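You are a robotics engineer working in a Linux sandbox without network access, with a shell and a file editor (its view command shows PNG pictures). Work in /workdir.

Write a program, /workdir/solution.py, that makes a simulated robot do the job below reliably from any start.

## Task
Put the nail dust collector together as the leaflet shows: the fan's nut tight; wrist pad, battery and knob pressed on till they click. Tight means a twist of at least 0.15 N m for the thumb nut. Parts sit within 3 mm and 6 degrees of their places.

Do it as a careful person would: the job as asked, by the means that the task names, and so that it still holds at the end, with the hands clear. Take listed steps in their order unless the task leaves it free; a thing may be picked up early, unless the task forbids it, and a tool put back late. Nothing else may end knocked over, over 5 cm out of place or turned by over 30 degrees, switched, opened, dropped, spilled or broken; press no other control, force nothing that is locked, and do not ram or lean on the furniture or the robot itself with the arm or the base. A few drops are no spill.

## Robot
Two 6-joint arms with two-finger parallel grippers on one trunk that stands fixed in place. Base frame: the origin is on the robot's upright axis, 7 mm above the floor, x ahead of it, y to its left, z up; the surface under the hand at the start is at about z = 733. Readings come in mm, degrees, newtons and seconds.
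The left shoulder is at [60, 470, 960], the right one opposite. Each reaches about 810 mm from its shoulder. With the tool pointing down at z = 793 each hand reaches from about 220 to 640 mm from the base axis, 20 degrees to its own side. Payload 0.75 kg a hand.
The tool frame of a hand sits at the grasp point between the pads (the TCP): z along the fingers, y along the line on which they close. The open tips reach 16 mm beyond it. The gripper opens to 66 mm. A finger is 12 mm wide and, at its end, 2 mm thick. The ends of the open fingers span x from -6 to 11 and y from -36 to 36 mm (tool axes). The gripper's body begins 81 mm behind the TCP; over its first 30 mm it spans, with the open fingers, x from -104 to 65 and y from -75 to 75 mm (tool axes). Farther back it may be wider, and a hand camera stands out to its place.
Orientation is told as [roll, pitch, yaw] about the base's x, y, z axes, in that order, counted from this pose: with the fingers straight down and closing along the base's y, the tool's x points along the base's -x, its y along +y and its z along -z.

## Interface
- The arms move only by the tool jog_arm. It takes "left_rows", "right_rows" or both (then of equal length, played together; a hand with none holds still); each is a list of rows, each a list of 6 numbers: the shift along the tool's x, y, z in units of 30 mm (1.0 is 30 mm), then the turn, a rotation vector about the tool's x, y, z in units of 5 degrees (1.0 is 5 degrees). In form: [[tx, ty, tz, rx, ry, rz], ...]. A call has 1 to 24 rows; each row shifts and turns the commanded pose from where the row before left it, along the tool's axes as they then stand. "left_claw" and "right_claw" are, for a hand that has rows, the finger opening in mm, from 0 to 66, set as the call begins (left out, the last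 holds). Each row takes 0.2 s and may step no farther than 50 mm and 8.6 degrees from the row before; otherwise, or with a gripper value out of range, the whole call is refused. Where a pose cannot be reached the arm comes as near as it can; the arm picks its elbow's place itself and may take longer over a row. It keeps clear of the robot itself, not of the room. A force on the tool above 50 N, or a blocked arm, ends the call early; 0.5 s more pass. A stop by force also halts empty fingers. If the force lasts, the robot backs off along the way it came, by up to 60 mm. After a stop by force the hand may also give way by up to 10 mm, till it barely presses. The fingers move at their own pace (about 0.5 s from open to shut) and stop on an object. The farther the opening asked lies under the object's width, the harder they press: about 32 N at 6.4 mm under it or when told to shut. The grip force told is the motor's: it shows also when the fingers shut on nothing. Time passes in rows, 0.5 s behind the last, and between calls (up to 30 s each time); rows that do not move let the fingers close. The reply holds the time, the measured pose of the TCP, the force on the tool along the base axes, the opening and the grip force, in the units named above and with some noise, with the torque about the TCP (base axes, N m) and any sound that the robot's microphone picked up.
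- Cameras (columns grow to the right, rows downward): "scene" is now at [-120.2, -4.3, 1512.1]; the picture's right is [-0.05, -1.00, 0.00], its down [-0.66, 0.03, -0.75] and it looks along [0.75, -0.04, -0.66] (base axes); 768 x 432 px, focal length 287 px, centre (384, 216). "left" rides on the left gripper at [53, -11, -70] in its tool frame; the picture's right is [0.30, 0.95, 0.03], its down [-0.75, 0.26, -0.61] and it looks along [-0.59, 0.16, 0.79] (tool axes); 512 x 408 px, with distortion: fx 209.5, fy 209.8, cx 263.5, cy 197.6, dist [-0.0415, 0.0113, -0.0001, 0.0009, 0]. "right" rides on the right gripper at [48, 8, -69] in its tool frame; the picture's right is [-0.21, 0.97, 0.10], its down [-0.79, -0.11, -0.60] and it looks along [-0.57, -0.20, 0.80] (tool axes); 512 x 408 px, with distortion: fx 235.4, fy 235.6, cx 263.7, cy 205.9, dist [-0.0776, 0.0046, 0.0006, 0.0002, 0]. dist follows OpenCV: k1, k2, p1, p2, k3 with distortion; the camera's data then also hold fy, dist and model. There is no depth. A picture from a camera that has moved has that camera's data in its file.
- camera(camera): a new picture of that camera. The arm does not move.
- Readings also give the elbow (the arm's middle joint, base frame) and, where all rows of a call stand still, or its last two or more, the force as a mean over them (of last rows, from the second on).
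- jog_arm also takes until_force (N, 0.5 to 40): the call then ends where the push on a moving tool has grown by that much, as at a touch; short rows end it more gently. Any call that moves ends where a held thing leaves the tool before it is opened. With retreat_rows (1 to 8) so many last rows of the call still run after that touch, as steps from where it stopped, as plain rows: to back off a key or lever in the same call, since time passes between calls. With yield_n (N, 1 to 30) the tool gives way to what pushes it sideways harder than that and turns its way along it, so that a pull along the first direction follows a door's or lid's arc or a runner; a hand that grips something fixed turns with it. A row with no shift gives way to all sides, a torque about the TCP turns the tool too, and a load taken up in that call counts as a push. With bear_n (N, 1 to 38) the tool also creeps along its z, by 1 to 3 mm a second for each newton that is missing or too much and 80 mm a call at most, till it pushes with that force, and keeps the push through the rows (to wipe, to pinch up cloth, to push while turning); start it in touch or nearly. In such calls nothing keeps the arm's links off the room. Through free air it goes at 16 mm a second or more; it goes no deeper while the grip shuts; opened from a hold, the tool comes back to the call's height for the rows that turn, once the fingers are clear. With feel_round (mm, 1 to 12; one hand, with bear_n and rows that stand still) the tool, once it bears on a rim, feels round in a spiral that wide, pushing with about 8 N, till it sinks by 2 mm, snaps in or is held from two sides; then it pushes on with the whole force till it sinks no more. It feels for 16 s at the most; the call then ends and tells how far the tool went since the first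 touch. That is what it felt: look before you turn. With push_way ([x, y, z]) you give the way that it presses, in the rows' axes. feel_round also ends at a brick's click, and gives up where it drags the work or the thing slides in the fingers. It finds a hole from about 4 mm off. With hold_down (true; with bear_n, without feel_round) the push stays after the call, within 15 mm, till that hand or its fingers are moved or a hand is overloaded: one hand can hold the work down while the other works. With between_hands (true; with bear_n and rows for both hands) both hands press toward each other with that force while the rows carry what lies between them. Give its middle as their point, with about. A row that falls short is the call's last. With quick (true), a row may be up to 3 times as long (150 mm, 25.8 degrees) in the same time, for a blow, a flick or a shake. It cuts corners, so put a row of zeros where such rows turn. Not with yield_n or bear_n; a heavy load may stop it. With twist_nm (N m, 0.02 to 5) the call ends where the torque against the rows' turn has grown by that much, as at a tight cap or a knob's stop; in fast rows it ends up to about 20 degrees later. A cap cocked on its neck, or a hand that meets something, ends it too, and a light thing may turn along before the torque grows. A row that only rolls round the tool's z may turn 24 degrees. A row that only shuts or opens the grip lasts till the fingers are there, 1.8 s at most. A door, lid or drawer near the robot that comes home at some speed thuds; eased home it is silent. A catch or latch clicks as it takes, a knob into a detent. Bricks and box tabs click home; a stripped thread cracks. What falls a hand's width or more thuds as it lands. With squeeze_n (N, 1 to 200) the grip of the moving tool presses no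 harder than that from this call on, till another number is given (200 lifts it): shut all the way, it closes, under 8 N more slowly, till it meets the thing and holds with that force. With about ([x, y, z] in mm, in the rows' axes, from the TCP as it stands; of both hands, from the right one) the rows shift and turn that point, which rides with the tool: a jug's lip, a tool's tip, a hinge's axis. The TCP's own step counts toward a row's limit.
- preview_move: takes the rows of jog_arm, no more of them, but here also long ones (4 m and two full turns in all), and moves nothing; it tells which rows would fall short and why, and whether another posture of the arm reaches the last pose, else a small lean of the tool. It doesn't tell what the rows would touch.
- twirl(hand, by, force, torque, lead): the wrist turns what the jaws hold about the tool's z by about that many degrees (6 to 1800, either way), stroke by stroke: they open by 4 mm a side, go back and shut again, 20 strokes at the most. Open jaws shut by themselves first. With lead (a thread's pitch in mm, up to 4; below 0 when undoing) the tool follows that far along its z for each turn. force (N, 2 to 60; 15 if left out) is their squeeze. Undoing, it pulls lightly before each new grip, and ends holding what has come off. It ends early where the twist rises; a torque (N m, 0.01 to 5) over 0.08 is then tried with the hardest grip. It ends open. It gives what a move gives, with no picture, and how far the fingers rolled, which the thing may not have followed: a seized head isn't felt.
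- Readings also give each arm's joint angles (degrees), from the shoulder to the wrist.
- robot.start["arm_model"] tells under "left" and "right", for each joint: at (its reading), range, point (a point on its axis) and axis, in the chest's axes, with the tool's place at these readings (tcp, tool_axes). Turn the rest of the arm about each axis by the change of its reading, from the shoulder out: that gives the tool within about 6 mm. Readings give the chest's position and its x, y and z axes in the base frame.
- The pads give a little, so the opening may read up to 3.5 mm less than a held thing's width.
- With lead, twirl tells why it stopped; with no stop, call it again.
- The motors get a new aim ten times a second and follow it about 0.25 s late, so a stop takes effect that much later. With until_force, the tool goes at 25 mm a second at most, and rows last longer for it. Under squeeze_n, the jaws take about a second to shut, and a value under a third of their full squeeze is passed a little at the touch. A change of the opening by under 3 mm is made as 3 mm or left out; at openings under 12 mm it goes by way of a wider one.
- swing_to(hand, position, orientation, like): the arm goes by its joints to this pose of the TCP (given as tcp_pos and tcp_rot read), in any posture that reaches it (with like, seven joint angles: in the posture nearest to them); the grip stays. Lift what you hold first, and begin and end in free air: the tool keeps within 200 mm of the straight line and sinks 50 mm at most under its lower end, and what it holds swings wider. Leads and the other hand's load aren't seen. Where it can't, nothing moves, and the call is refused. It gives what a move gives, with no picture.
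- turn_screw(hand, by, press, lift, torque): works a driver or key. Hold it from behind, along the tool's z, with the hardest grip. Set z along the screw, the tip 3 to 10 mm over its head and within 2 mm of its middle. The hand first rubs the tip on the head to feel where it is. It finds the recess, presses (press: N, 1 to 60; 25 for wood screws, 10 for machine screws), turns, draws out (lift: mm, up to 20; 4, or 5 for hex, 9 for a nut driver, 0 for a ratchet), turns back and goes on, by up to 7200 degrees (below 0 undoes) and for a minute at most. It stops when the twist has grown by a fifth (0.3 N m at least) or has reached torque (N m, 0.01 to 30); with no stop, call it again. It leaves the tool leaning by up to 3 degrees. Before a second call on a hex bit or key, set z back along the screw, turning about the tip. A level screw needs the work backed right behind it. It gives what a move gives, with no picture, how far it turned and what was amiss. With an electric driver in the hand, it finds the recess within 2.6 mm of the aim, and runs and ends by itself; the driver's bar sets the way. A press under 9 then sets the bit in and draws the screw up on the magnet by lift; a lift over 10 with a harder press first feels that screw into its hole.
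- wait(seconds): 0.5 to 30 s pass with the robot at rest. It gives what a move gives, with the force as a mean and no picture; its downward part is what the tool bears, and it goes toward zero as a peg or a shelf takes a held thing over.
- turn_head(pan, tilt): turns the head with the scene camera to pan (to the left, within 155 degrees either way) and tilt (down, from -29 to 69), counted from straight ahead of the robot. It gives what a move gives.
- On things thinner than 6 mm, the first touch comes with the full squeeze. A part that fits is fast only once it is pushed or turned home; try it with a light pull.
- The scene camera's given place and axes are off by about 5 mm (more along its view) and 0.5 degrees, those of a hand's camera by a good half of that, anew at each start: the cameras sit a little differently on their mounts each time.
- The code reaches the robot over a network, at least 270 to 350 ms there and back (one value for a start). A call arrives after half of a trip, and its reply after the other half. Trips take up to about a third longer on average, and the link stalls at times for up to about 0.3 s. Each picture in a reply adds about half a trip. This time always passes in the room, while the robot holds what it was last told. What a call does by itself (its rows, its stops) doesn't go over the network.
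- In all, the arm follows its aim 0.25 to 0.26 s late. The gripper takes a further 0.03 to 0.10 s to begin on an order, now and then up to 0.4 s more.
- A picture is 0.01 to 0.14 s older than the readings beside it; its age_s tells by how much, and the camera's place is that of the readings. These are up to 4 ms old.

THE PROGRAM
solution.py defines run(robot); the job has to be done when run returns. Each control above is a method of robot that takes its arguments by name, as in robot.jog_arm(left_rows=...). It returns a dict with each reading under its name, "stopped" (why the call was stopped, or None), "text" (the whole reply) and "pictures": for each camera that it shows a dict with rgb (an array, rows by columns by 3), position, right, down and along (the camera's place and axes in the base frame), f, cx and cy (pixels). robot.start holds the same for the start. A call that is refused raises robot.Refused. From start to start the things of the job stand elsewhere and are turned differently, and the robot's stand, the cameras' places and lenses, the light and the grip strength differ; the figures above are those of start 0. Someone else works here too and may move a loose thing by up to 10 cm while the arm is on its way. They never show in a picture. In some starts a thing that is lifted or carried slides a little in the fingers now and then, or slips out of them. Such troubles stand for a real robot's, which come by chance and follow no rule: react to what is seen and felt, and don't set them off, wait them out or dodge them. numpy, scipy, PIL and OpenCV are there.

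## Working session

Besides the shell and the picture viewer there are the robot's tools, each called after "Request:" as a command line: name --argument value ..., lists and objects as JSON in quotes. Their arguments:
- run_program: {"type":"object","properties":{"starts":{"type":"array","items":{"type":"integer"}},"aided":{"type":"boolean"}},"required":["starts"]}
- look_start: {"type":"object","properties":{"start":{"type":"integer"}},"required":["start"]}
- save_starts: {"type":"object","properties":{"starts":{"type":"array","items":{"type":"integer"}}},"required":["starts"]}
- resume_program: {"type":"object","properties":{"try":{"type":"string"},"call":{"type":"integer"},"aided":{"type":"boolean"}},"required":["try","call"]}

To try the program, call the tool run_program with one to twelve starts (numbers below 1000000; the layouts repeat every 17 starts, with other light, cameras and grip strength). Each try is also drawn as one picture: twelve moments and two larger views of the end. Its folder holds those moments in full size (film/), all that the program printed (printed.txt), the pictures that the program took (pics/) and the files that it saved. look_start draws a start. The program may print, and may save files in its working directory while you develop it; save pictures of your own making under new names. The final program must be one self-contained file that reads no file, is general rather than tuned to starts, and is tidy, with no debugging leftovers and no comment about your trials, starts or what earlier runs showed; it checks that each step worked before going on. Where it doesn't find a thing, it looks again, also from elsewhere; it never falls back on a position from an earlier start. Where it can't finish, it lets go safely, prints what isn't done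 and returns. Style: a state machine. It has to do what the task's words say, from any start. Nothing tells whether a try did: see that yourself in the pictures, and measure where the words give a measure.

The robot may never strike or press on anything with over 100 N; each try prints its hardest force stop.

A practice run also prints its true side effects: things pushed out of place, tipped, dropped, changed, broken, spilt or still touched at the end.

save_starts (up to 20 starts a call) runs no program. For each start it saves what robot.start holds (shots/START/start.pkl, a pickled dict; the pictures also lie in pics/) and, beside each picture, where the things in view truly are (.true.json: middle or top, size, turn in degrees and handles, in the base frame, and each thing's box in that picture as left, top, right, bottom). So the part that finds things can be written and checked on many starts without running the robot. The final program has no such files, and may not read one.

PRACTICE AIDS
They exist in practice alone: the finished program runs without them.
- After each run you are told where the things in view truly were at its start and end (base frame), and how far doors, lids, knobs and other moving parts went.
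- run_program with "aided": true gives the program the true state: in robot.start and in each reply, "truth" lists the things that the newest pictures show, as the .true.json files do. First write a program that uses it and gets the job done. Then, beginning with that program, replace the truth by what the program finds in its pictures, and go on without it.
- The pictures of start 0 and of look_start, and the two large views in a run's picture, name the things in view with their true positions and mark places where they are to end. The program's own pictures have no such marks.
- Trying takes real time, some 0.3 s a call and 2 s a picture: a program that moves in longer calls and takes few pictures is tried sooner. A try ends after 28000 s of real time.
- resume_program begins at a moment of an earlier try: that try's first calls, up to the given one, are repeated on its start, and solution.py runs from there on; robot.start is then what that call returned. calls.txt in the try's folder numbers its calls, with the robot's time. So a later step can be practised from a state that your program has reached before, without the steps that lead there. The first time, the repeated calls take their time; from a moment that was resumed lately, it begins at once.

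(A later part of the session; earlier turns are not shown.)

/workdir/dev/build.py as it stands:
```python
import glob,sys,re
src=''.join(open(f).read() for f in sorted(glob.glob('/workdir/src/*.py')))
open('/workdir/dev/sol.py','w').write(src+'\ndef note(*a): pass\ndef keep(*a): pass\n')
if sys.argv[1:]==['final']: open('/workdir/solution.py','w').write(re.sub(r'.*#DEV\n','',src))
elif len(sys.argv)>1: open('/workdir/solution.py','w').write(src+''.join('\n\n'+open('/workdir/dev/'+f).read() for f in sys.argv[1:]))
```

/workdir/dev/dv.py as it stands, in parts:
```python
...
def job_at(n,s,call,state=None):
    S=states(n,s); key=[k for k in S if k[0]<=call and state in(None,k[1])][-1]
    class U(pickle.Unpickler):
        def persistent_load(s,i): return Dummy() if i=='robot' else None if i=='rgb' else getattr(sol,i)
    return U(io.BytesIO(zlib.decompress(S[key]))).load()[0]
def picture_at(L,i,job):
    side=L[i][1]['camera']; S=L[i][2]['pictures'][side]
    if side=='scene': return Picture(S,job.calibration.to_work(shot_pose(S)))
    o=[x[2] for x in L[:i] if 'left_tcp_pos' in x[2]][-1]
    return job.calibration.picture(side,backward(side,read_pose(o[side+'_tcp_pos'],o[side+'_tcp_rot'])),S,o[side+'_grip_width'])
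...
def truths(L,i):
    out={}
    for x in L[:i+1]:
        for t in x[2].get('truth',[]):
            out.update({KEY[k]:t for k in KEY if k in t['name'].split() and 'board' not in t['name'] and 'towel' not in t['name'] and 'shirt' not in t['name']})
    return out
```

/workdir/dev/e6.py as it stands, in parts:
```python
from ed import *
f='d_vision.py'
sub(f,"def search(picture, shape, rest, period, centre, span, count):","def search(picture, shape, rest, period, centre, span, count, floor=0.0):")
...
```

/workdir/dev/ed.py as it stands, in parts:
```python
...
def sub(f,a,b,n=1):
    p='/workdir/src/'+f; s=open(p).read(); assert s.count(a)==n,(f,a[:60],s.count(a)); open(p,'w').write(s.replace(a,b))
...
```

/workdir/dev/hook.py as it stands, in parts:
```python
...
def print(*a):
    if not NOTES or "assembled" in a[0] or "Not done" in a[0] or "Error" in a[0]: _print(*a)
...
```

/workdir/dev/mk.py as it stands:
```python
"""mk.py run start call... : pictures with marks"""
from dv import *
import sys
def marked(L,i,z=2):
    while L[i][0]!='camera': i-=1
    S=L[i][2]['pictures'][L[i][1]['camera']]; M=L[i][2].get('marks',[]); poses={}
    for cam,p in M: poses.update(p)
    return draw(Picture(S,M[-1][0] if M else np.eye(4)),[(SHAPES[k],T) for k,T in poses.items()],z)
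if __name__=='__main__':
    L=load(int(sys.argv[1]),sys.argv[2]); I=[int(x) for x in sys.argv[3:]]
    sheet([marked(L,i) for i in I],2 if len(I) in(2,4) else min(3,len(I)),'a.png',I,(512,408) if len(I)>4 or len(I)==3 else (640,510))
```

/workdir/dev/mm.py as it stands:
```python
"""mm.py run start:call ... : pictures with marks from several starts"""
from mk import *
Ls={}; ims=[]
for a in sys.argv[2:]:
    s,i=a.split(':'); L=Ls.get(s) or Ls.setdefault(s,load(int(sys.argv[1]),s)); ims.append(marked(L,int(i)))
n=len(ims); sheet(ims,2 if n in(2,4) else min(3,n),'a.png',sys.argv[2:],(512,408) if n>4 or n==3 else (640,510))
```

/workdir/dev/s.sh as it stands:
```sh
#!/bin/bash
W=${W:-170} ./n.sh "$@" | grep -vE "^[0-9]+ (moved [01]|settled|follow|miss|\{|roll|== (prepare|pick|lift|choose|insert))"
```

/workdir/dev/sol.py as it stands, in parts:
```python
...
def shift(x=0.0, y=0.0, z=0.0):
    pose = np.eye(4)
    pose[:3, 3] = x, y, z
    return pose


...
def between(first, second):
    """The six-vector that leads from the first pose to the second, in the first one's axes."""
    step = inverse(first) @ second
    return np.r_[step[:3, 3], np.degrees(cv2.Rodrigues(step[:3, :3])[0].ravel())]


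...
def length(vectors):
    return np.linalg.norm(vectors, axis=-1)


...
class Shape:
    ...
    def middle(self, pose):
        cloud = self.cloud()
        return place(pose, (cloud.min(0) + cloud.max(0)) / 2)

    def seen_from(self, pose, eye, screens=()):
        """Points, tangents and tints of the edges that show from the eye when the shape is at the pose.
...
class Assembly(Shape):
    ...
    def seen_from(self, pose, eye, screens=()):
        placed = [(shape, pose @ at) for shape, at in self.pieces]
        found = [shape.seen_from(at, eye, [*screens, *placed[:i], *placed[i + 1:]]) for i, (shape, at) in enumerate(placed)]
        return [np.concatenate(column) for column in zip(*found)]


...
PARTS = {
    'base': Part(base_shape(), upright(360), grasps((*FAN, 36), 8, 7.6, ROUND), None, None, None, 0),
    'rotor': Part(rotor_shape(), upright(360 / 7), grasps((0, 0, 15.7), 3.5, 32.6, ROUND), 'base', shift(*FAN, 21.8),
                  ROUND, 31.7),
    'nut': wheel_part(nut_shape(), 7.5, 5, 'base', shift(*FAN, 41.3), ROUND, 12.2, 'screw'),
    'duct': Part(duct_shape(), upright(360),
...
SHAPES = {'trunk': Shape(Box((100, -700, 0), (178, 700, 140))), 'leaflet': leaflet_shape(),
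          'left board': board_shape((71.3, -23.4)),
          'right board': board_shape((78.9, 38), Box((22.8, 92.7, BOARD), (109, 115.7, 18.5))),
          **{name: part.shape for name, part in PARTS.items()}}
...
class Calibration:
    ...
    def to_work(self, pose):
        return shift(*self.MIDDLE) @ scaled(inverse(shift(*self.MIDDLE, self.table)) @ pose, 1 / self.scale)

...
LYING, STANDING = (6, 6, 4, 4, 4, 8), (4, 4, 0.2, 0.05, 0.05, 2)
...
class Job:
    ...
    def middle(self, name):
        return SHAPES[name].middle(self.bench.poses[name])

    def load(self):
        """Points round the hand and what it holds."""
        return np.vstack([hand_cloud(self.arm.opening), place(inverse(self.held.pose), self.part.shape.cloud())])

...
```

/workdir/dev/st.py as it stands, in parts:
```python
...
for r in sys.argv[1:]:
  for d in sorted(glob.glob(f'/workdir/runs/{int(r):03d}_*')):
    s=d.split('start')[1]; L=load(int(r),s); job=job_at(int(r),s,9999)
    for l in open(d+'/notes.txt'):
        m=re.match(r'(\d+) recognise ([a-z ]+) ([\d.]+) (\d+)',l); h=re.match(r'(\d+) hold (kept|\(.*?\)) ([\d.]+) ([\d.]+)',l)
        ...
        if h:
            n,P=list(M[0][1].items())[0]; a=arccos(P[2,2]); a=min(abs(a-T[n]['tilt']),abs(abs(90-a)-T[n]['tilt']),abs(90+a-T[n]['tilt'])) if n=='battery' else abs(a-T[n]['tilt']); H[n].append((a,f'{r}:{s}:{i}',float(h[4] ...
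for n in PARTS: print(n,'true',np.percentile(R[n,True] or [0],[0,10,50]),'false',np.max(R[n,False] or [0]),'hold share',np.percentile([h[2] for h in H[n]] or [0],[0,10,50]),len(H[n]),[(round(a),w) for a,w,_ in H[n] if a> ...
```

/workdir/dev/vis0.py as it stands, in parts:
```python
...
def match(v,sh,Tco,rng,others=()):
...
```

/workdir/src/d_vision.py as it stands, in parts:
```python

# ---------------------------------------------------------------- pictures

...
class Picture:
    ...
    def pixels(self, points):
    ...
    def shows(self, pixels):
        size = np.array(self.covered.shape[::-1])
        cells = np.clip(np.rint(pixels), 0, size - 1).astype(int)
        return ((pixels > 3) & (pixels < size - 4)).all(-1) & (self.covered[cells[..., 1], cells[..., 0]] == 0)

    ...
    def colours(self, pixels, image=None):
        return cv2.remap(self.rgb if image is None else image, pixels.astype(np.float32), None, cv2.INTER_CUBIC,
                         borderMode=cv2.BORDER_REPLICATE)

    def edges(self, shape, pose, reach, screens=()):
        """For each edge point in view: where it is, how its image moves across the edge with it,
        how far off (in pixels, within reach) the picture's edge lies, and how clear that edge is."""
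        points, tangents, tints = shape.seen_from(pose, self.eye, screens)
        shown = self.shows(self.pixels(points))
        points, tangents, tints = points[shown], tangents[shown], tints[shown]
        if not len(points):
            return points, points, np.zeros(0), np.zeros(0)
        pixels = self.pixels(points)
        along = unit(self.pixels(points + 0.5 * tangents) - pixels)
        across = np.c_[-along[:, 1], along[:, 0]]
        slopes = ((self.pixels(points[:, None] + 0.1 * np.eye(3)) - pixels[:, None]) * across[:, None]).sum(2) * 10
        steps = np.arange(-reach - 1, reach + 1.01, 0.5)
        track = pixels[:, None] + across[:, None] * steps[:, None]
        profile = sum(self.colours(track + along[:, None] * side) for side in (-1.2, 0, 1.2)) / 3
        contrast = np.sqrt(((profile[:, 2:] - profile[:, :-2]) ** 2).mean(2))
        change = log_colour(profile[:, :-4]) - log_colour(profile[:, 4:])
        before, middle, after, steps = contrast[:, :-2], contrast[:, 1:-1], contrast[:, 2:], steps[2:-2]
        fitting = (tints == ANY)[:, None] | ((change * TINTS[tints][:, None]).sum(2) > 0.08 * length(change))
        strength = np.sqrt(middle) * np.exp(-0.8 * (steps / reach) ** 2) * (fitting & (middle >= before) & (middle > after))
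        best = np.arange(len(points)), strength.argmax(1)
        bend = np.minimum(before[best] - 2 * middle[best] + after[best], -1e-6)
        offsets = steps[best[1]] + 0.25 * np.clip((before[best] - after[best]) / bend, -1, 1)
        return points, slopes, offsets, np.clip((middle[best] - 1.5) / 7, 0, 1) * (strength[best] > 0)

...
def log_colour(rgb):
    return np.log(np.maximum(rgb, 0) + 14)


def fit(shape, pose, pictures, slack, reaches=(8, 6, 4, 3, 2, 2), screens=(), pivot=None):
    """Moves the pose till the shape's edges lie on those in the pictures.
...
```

View /workdir/pics/a.png

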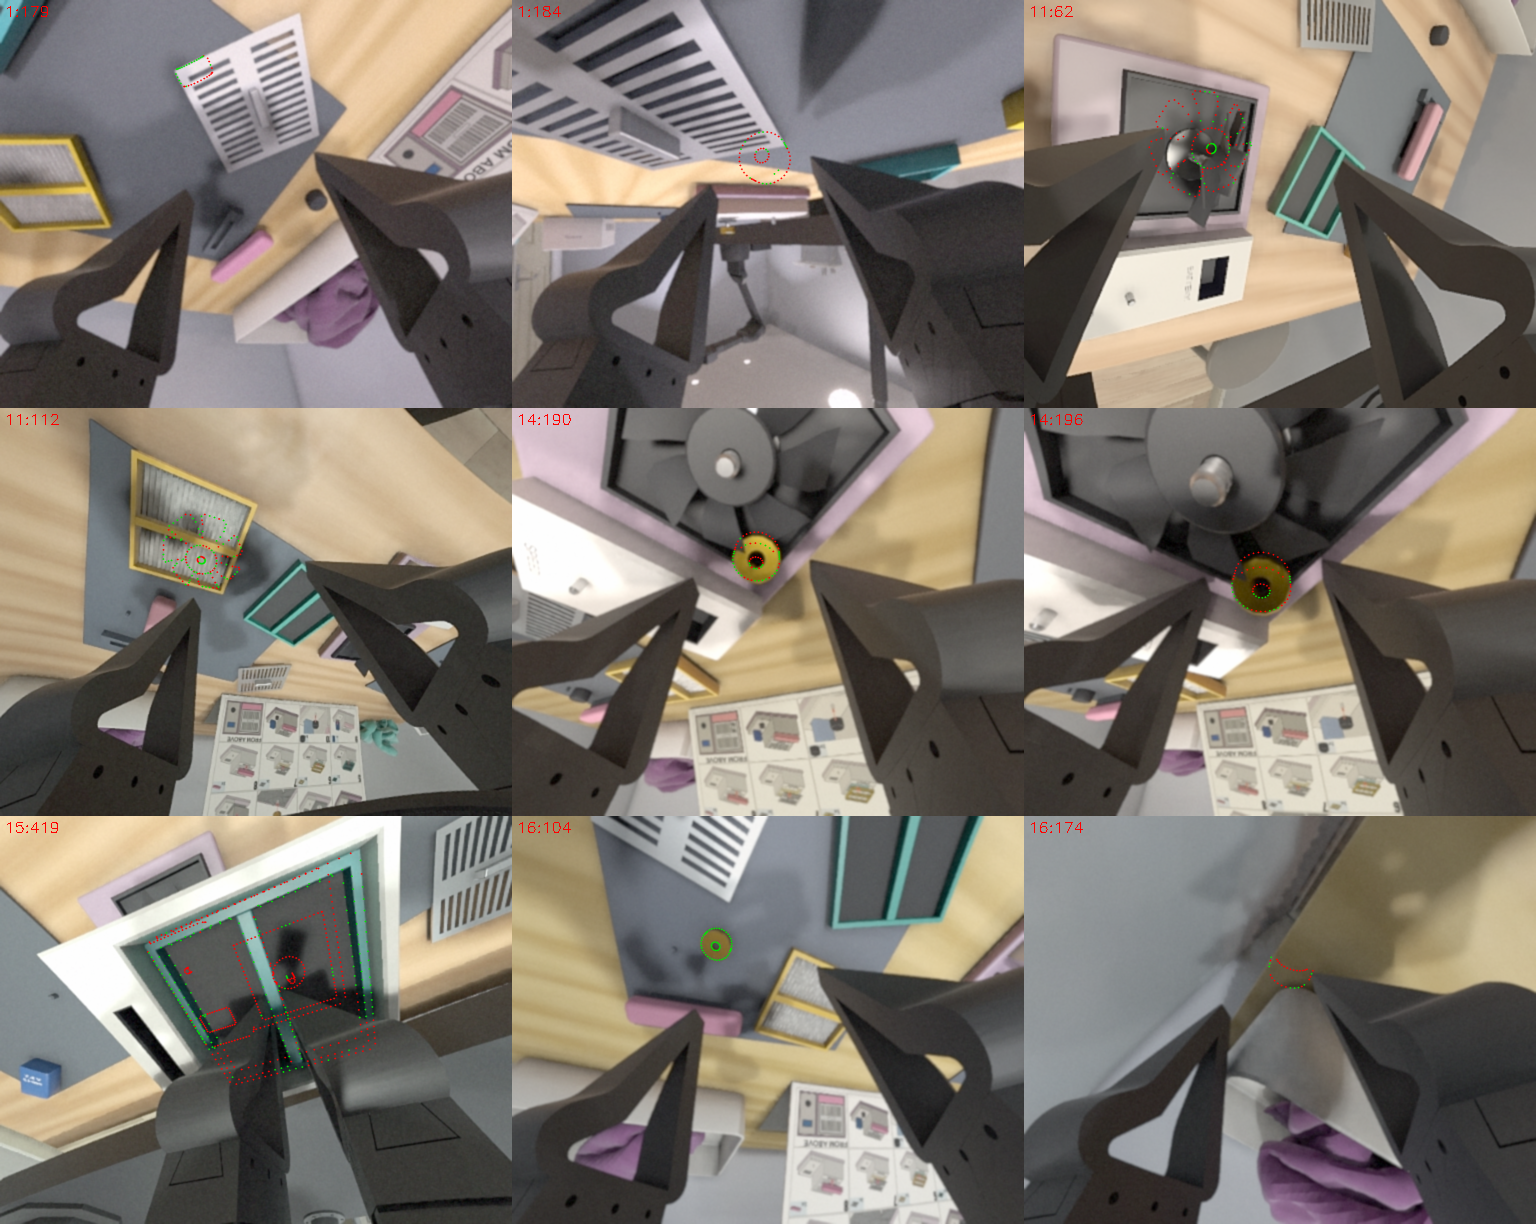

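```bash
cd /workdir/dev && cat > corpus.py <<'EOF'
"""collects matches with truth labels"""
from dv import *
import sys,re
C=[]
for r in (32,33,34):
  for d in sorted(glob.glob(f'/workdir/runs/{int(r):03d}_*')):
    s=d.split('start')[1]; L=load(int(r),s); job=job_at(int(r),s,9999)
    for l in open(d+'/notes.txt'):
        m=re.match(r'(\d+) (recognise|track) ([a-z ]+) ([\d.]+) ([\d.]+)',l)
        if not m or 'hidden' in l or m[3]=='base': continue
        i=int(m[1]); T=truths(L,i); M=L[i][2].get('marks',[]); n=m[3]
        cam,P=[(c,p[n]) for c,p in M if n in p][0]; e=length(SHAPES[n].middle(P)-job.calibration.to_work(shift(*T[n]['centre']))[:3,3])
        if P[2,3]>30 and e<40 or 15<e<90: continue
        o=[x[2] for x in L[:i] if 'left_tcp_pos' in x[2]][-1]; pic=picture_at(L,i,job)
        if len(pic.edges(SHAPES[n],P,2)[0])>30: C.append((n,e<15,m[2],f'{r}:{s}:{i}',L[i][2]['pictures'][L[i][1]['camera']],cam,np.packbits(pic.covered),P))
pickle.dump(C,open('corpus.pkl','wb')); print(len(C))
EOF
cat > ev.py <<'EOF'
from dv import *
import collections
R=collections.defaultdict(list); D=collections.defaultdict(list)
for n,ok,kind,tag,S,cam,cov,P in pickle.load(open('corpus.pkl','rb')):
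    pic=Picture(S,cam); pic.covered=np.unpackbits(cov).reshape(408,512)
    m=fit(SHAPES[n],P,[pic],LYING,(5,4,3,2,2)); R[n,ok].append((m.share,tag)); D[n,ok].append(length(between(P,m.pose)[:3]))
for n in list(PARTS)[1:]:
    a,b=([x[0] for x in R[n,k]] or [0] for k in(True,False))
    print(f'{n:14}',len(a),np.percentile(a,[0,5,25,50]),len(b),np.percentile(b,[50,90,100]),min(R[n,True])[1],max(R[n,False],default=(0,''))[1],np.percentile(D[n,True],[50,100]))
EOF
python corpus.py; python ev.py; cat > p.py <<'EOF'
from ed import *
f='d_vision.py'
sub(f,'''        profile = sum(self.colours(track + along[:, None] * side) for side in (-1.2, 0, 1.2)) / 3
''','''        profiles = [self.colours(track + along[:, None] * side) for side in (-1.2, 0, 1.2)]
        profile, lengthwise = sum(profiles) / 3, np.sqrt(((profiles[2] - profiles[0])[:, 2:-2] ** 2).mean(2)) / 2.4
''')
sub(f,'''        strength = np''','''        fitting &= lengthwise < 0.3 * middle + 0.6
        strength = np''')
EOF
python p.py; python build.py; python ev.py
```

```text
962
rotor          81 [0.62 0.67 0.74 0.77] 40 [0.53 0.63 0.76] 33:4:66 34:14:89 [0.33 5.14]
nut            121 [0.4  0.6  0.77 0.88] 68 [0.58 0.73 0.79] 34:14:196 34:1:212 [0.69 6.64]
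duct           114 [0.26 0.34 0.45 0.61] 1 [0. 0. 0.] 32:1:440  [0.73 5.34]
teal filter    44 [0.75 0.77 0.81 0.86] 85 [0.42 0.54 0.88] 33:12:322 34:15:489 [0.19 0.78]
yellow filter  36 [0.78 0.81 0.85 0.88] 94 [0.47 0.61 0.63] 32:7:360 33:13:511 [0.24 1.36]
grille         63 [0.84 0.94 0.97 0.99] 1 [0. 0. 0.] 34:4:450  [0.22 2.99]
pad            40 [0.39 0.44 0.56 0.76] 1 [0. 0. 0.] 32:7:427  [0.62 1.72]
battery        59 [0.6  0.77 0.9  0.95] 101 [0.54 0.74 0.78] 32:8:457 34:4:842 [0.57 3.53]
knob           16 [0.53 0.62 0.79 0.84] 1 [0. 0. 0.] 33:10:556  [0.84 1.5 ]
rotor          81 [0.58 0.59 0.66 0.7 ] 40 [0.22 0.45 0.68] 33:13:80 34:14:89 [0.32 4.92]
nut            121 [0.35 0.5  0.72 0.82] 68 [0.51 0.7  0.77] 34:14:196 34:1:212 [0.67 6.64]
duct           114 [0.21 0.27 0.4  0.58] 1 [0. 0. 0.] 32:1:440  [0.75 5.27]
teal filter    44 [0.75 0.77 0.8  0.86] 85 [0.38 0.47 0.87] 33:12:322 34:15:465 [0.19 0.8 ]
yellow filter  36 [0.75 0.76 0.8  0.83] 94 [0.39 0.47 0.51] 32:7:360 33:13:419 [0.21 1.32]
grille         63 [0.78 0.9  0.96 0.99] 1 [0. 0. 0.] 34:4:450  [0.23 3.  ]
pad            40 [0.38 0.41 0.53 0.71] 1 [0. 0. 0.] 32:7:427  [0.53 1.94]
battery        59 [0.6  0.74 0.86 0.91] 101 [0.46 0.72 0.77] 32:8:457 34:4:842 [0.5  3.55]
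knob           16 [0.47 0.59 0.72 0.83] 1 [0. 0. 0.] 33:10:556  [0.85 1.49]
```

```bash
cd /workdir/dev && cat > t1.py <<'EOF'
from dv import *
import collections
R=collections.defaultdict(list)
for n,ok,kind,tag,S,cam,cov,P in pickle.load(open('corpus.pkl','rb')):
    if n not in('nut','battery','knob','rotor','pad'): continue
    pic=Picture(S,cam); pic.covered=np.unpackbits(cov).reshape(408,512); sh=SHAPES[n]
    pts=sh.seen_from(P,pic.eye)[0]; pts=pts+(sh.middle(P)-pts)*.3; px=pic.pixels(pts); px=px[pic.shows(px)]
    if len(px)<5: continue
    c=np.median(log_colour(pic.colours(px[None]))[0],0); R[n,ok].append((c[0]-c[1],c[1]-c[2],c.mean(),c.mean()-np.median(log_colour(pic.rgb)[pic.covered==0])))
for k in sorted(R): print(k,len(R[k]),*[n+str(np.percentile(np.array(R[k])[:,i],[0,5,50,95,100])) for i,n in enumerate(('r-g','g-b','L','rel'))])
EOF
python t1.py | sed -E 's/ +/ /g';  export W=130; F="near|host|track base|== |view"; ./s.sh 34 16 100 176 | grep -vE "$F|hold" | head -30; python mm.py 34 4:842 4:692 14:89 16:158 4:463 11:80
```

```text
('battery', np.False_) 101 r-g[-0.06 -0.05 -0.01 0.21 0.24] g-b[-0.08 -0.08 0.03 0.21 0.32] L[3.62 3.87 4.53 5.3 5.41] rel[-1.1 -0.93 -0.22 0.49 0.79]
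('battery', np.True_) 59 r-g[-0.51 -0.49 -0.36 -0.12 -0.05] g-b[-0.53 -0.47 -0.38 -0.16 -0.08] L[3.73 4.03 4.61 4.87 4.9 ] rel[-0.65 -0.58 -0.14 0.12 0.51]
('knob', np.True_) 16 r-g[-0.06 -0.06 0.01 0.05 0.05] g-b[-0.04 -0.04 0. 0.09 0.09] L[3.3 3.42 4.03 4.26 4.35] rel[-1.19 -1.16 -0.66 -0.4 -0.4 ]
('nut', np.False_) 68 r-g[-0.42 -0.15 0.06 0.2 0.26] g-b[-0.1 -0.06 0.06 0.54 0.62] L[3.8 4.08 4.82 5.58 5.59] rel[-0.96 -0.83 0.08 0.79 0.82]
('nut', np.True_) 121 r-g[-0.04 0.13 0.25 0.35 0.38] g-b[0.35 0.56 0.85 1.24 1.61] L[3.45 3.61 4.16 4.99 5.32] rel[-1.47 -1.19 -0.59 0.28 0.63]
('pad', np.True_) 40 r-g[0.28 0.28 0.39 0.49 0.5 ] g-b[-0.28 -0.28 -0.07 -0.04 0. ] L[4.13 4.17 4.75 5.2 5.39] rel[-0.72 -0.52 0.03 0.34 0.44]
('rotor', np.False_) 40 r-g[-0.57 -0.03 0.03 0.13 0.27] g-b[-0.02 0.05 0.14 0.39 0.44] L[3.72 3.91 4.88 5.14 5.24] rel[-0.94 -0.78 0.11 0.43 0.52]
('rotor', np.True_) 81 r-g[-0.11 -0.08 0.01 0.09 0.12] g-b[-0.09 -0.08 -0.02 0.06 0.06] L[3.49 3.53 4.05 4.31 4.42] rel[-1.3 -1.06 -0.67 -0.42 -0.26]
100 check 0.55 155 [-0.2 -0.2 1.4 0 0 -4.6] (T([-38.5, 10.8, 31.8]), -42.0, 0)
104 recognise nut 1.00 60 60 [442.5 -447.5 3.1 0 0 0 ] moved 0.92 False
106 track nut 0.82 0.88 60 all 0.97 60 [-0.3 4. -6.3 6.1 -2. -0.1]
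106 relay inf Counter({'table': 618, 'seat': 24})
106 SETBACK no grasp reaches it
113 recognise nut 0.98 60 60 [442.5 -447.5 3.1 0 0 0 ] moved 1.01 False
115 track nut 0.82 0.80 60 all 0.80 60 [-0.7 2.7 -4.8 0 0 0 ]
115 relay inf Counter({'table': 618, 'seat': 24})
115 SETBACK no grasp reaches it
122 recognise nut 1.00 60 60 [442.7 -447.6 3.7 0 0 0 ] moved 0.76 False
124 track nut 0.82 0.78 60 all 0.80 120 [-0.9 0.3 2.3 0 0 0 ]
124 plan 2.42 right tilt 10.00 skew (0, 0) at [-0.7 0.7 19.8]
127 track nut 0.78 0.78 68 all 0.73 188 [-0.3 0 0.9 0 0 0 ]
132 track nut 0.74 0.78 69 all 0.69 197 [-0.2 0 0 0 0 0 ]
140 DROPPED nut 15 (T([-231.8, -54.3, 6.1]), -25.0, 0)
140 SETBACK test drop
146 recognise nut 0.43 69 73 [489.6 -294. 15.7 5.3 91.4 -5.1] moved 70.43 False
148 recognise nut 0.90 68 68 [649.9 -46.2 -0.2 -0.4 -0.3 0 ] moved 4.11 True
150 recognise nut 0.67 72 72 [651.5 -44. -1.8 0 0 0 ] moved 453.13 True
152 recognise nut 0.62 73 73 [651. -43. -2.6 0 0 0 ] moved 644.87 True
154 recognise nut 0.76 74 74 [376.6 5.7 59.7 72.4 119.4 -71.1] moved 125.80 True
156 track nut 0.29 0.49 73 all 0.41 147 [4.6 -1.6 -1.4 5.5 -4.4 0.8]
158 recognise nut 0.65 74 74 [501.9 -290.4 7.5 -45.7 56. 73.4] moved 59.50 True
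160 track nut 0.12 0.60 73 all 0.56 73 [-3.6 -12.2 -4.9 -0.4 23.5 -2.4]
160 relay inf Counter({'table': 652, 'seat': 24})
160 SETBACK no grasp reaches it
167 recognise nut 0.41 73 70 [484.1 -326.7 13.8 7.5 92. -7.3] moved 76.87 False
169 recognise nut 0.65 72 72 [651.9 -732.4 9.6 -20.3 56.6 0.2] moved 67.02 True
171 track nut 0.51 0.54 72 all 0.39 146 [2.8 -0.7 -0.6 1.2 -1.9 -0.3]
171 relay 26.01 Counter({'table': 675, 'seat': 24})
```

View /workdir/pics/a.png

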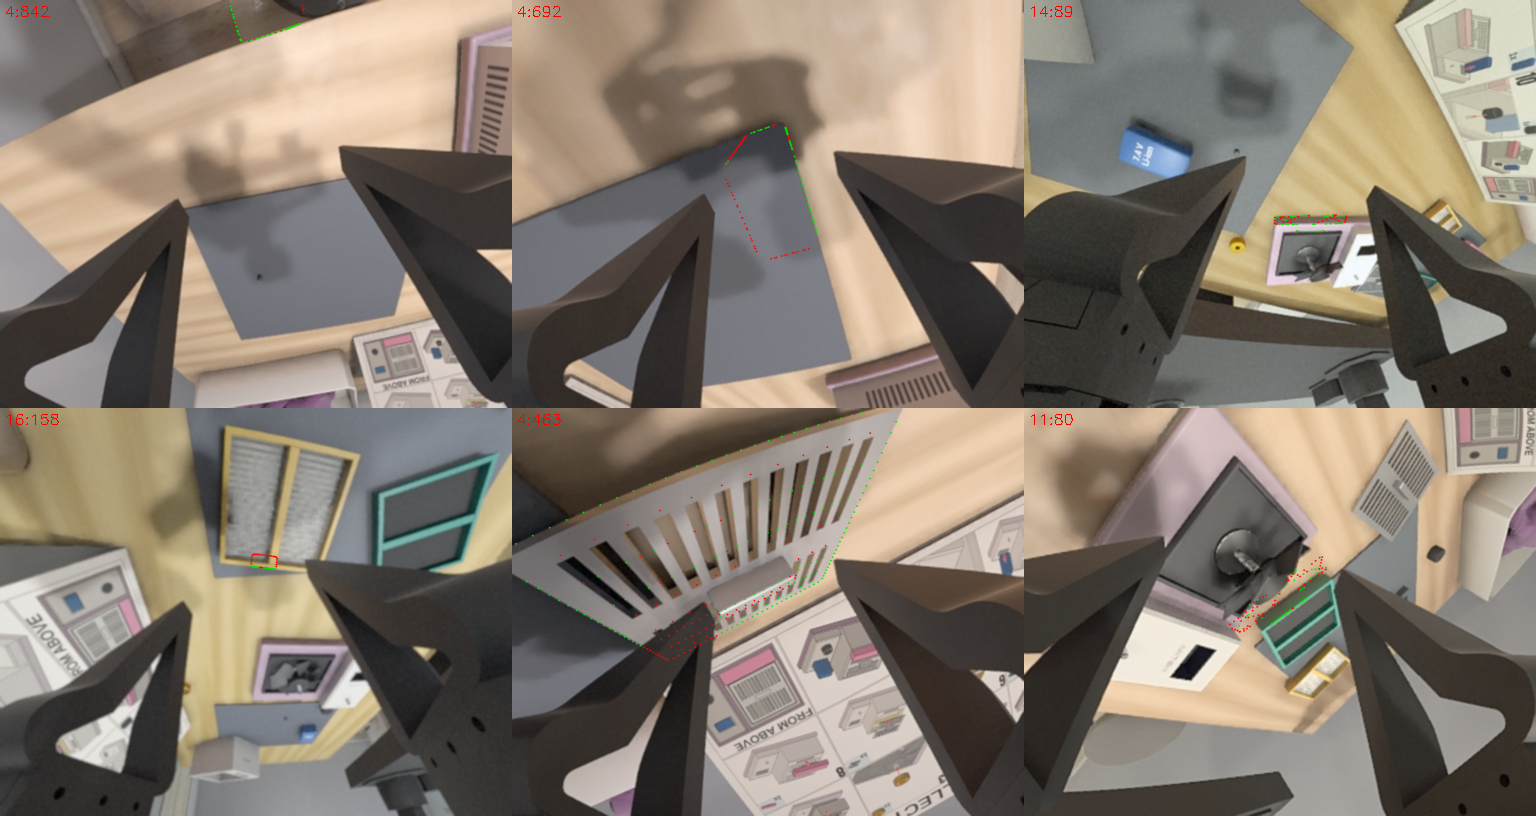

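```bash
cd /workdir; ls; ls dev src; wc -l src/*.py; cat dev/build.py
```

```text
dev
pics
runs
shots
solution.py
src
start0
dev:
aims.py
all.sh
an4.py
an5.py
an6.py
an7.py
an8.py
ba1.py
ba2.py
ba3.pkl
ba3.py
build.py
cal1.py
cal3.pkl
cams3.pkl
click1.py
corpus.pkl
corpus.py
dips.py
dv.py
e1.py
e2.py
e3.py
e4.py
e5.py
e6.py
ed.py
ev.py
ex1.py
ex2.py
ex3.py
ex4.py
ex5.py
ex6.py
ex_lib.py
fing.py
fr1.py
hook.py
kin.pkl
lagst.py
lay.py
lay0.pkl
lay1.pkl
lay10.pkl
lay11.pkl
lay12.pkl
lay13.pkl
lay14.pkl
lay15.pkl
lay16.pkl
lay2.pkl
lay3.pkl
lay4.pkl
lay5.pkl
lay6.pkl
lay7.pkl
lay8.pkl
lay9.pkl
lf1.py
mk.py
mm.py
mv.py
mz.py
n.sh
o1
o2
ov.py
p.py
q1.py
q2.py
q3.py
q4.py
q5.py
q6.py
r1.py
reach.py
res.sh
rot1.py
rot2.py
rotT.pkl
s.sh
sc1.py
sol.py
src_032
st.py
sv1.py
t1.py
t2.py
t_drop.py
t_ins.py
t_rep.py
t_res.py
t_survey.py
t_wait.py
tint.py
tl.py
u.sh
vis0.py

src:
a_geometry.py
b_outline.py
c_parts.py
d_vision.py
e_calibration.py
f_arm.py
g_bench.py
h_planner.py
i_job.py
   130 src/a_geometry.py
    99 src/b_outline.py
   229 src/c_parts.py
   228 src/d_vision.py
   172 src/e_calibration.py
   183 src/f_arm.py
   187 src/g_bench.py
   246 src/h_planner.py
   674 src/i_job.py
  2148 total
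import glob,sys,re
src=''.join(open(f).read() for f in sorted(glob.glob('/workdir/src/*.py')))
open('/workdir/dev/sol.py','w').write(src+'\ndef note(*a): pass\ndef keep(*a): pass\n')
if sys.argv[1:]==['final']: open('/workdir/solution.py','w').write(re.sub(r'.*#DEV\n','',src))
elif len(sys.argv)>1: open('/workdir/solution.py','w').write(src+''.join('\n\n'+open('/workdir/dev/'+f).read() for f in sys.argv[1:]))
```

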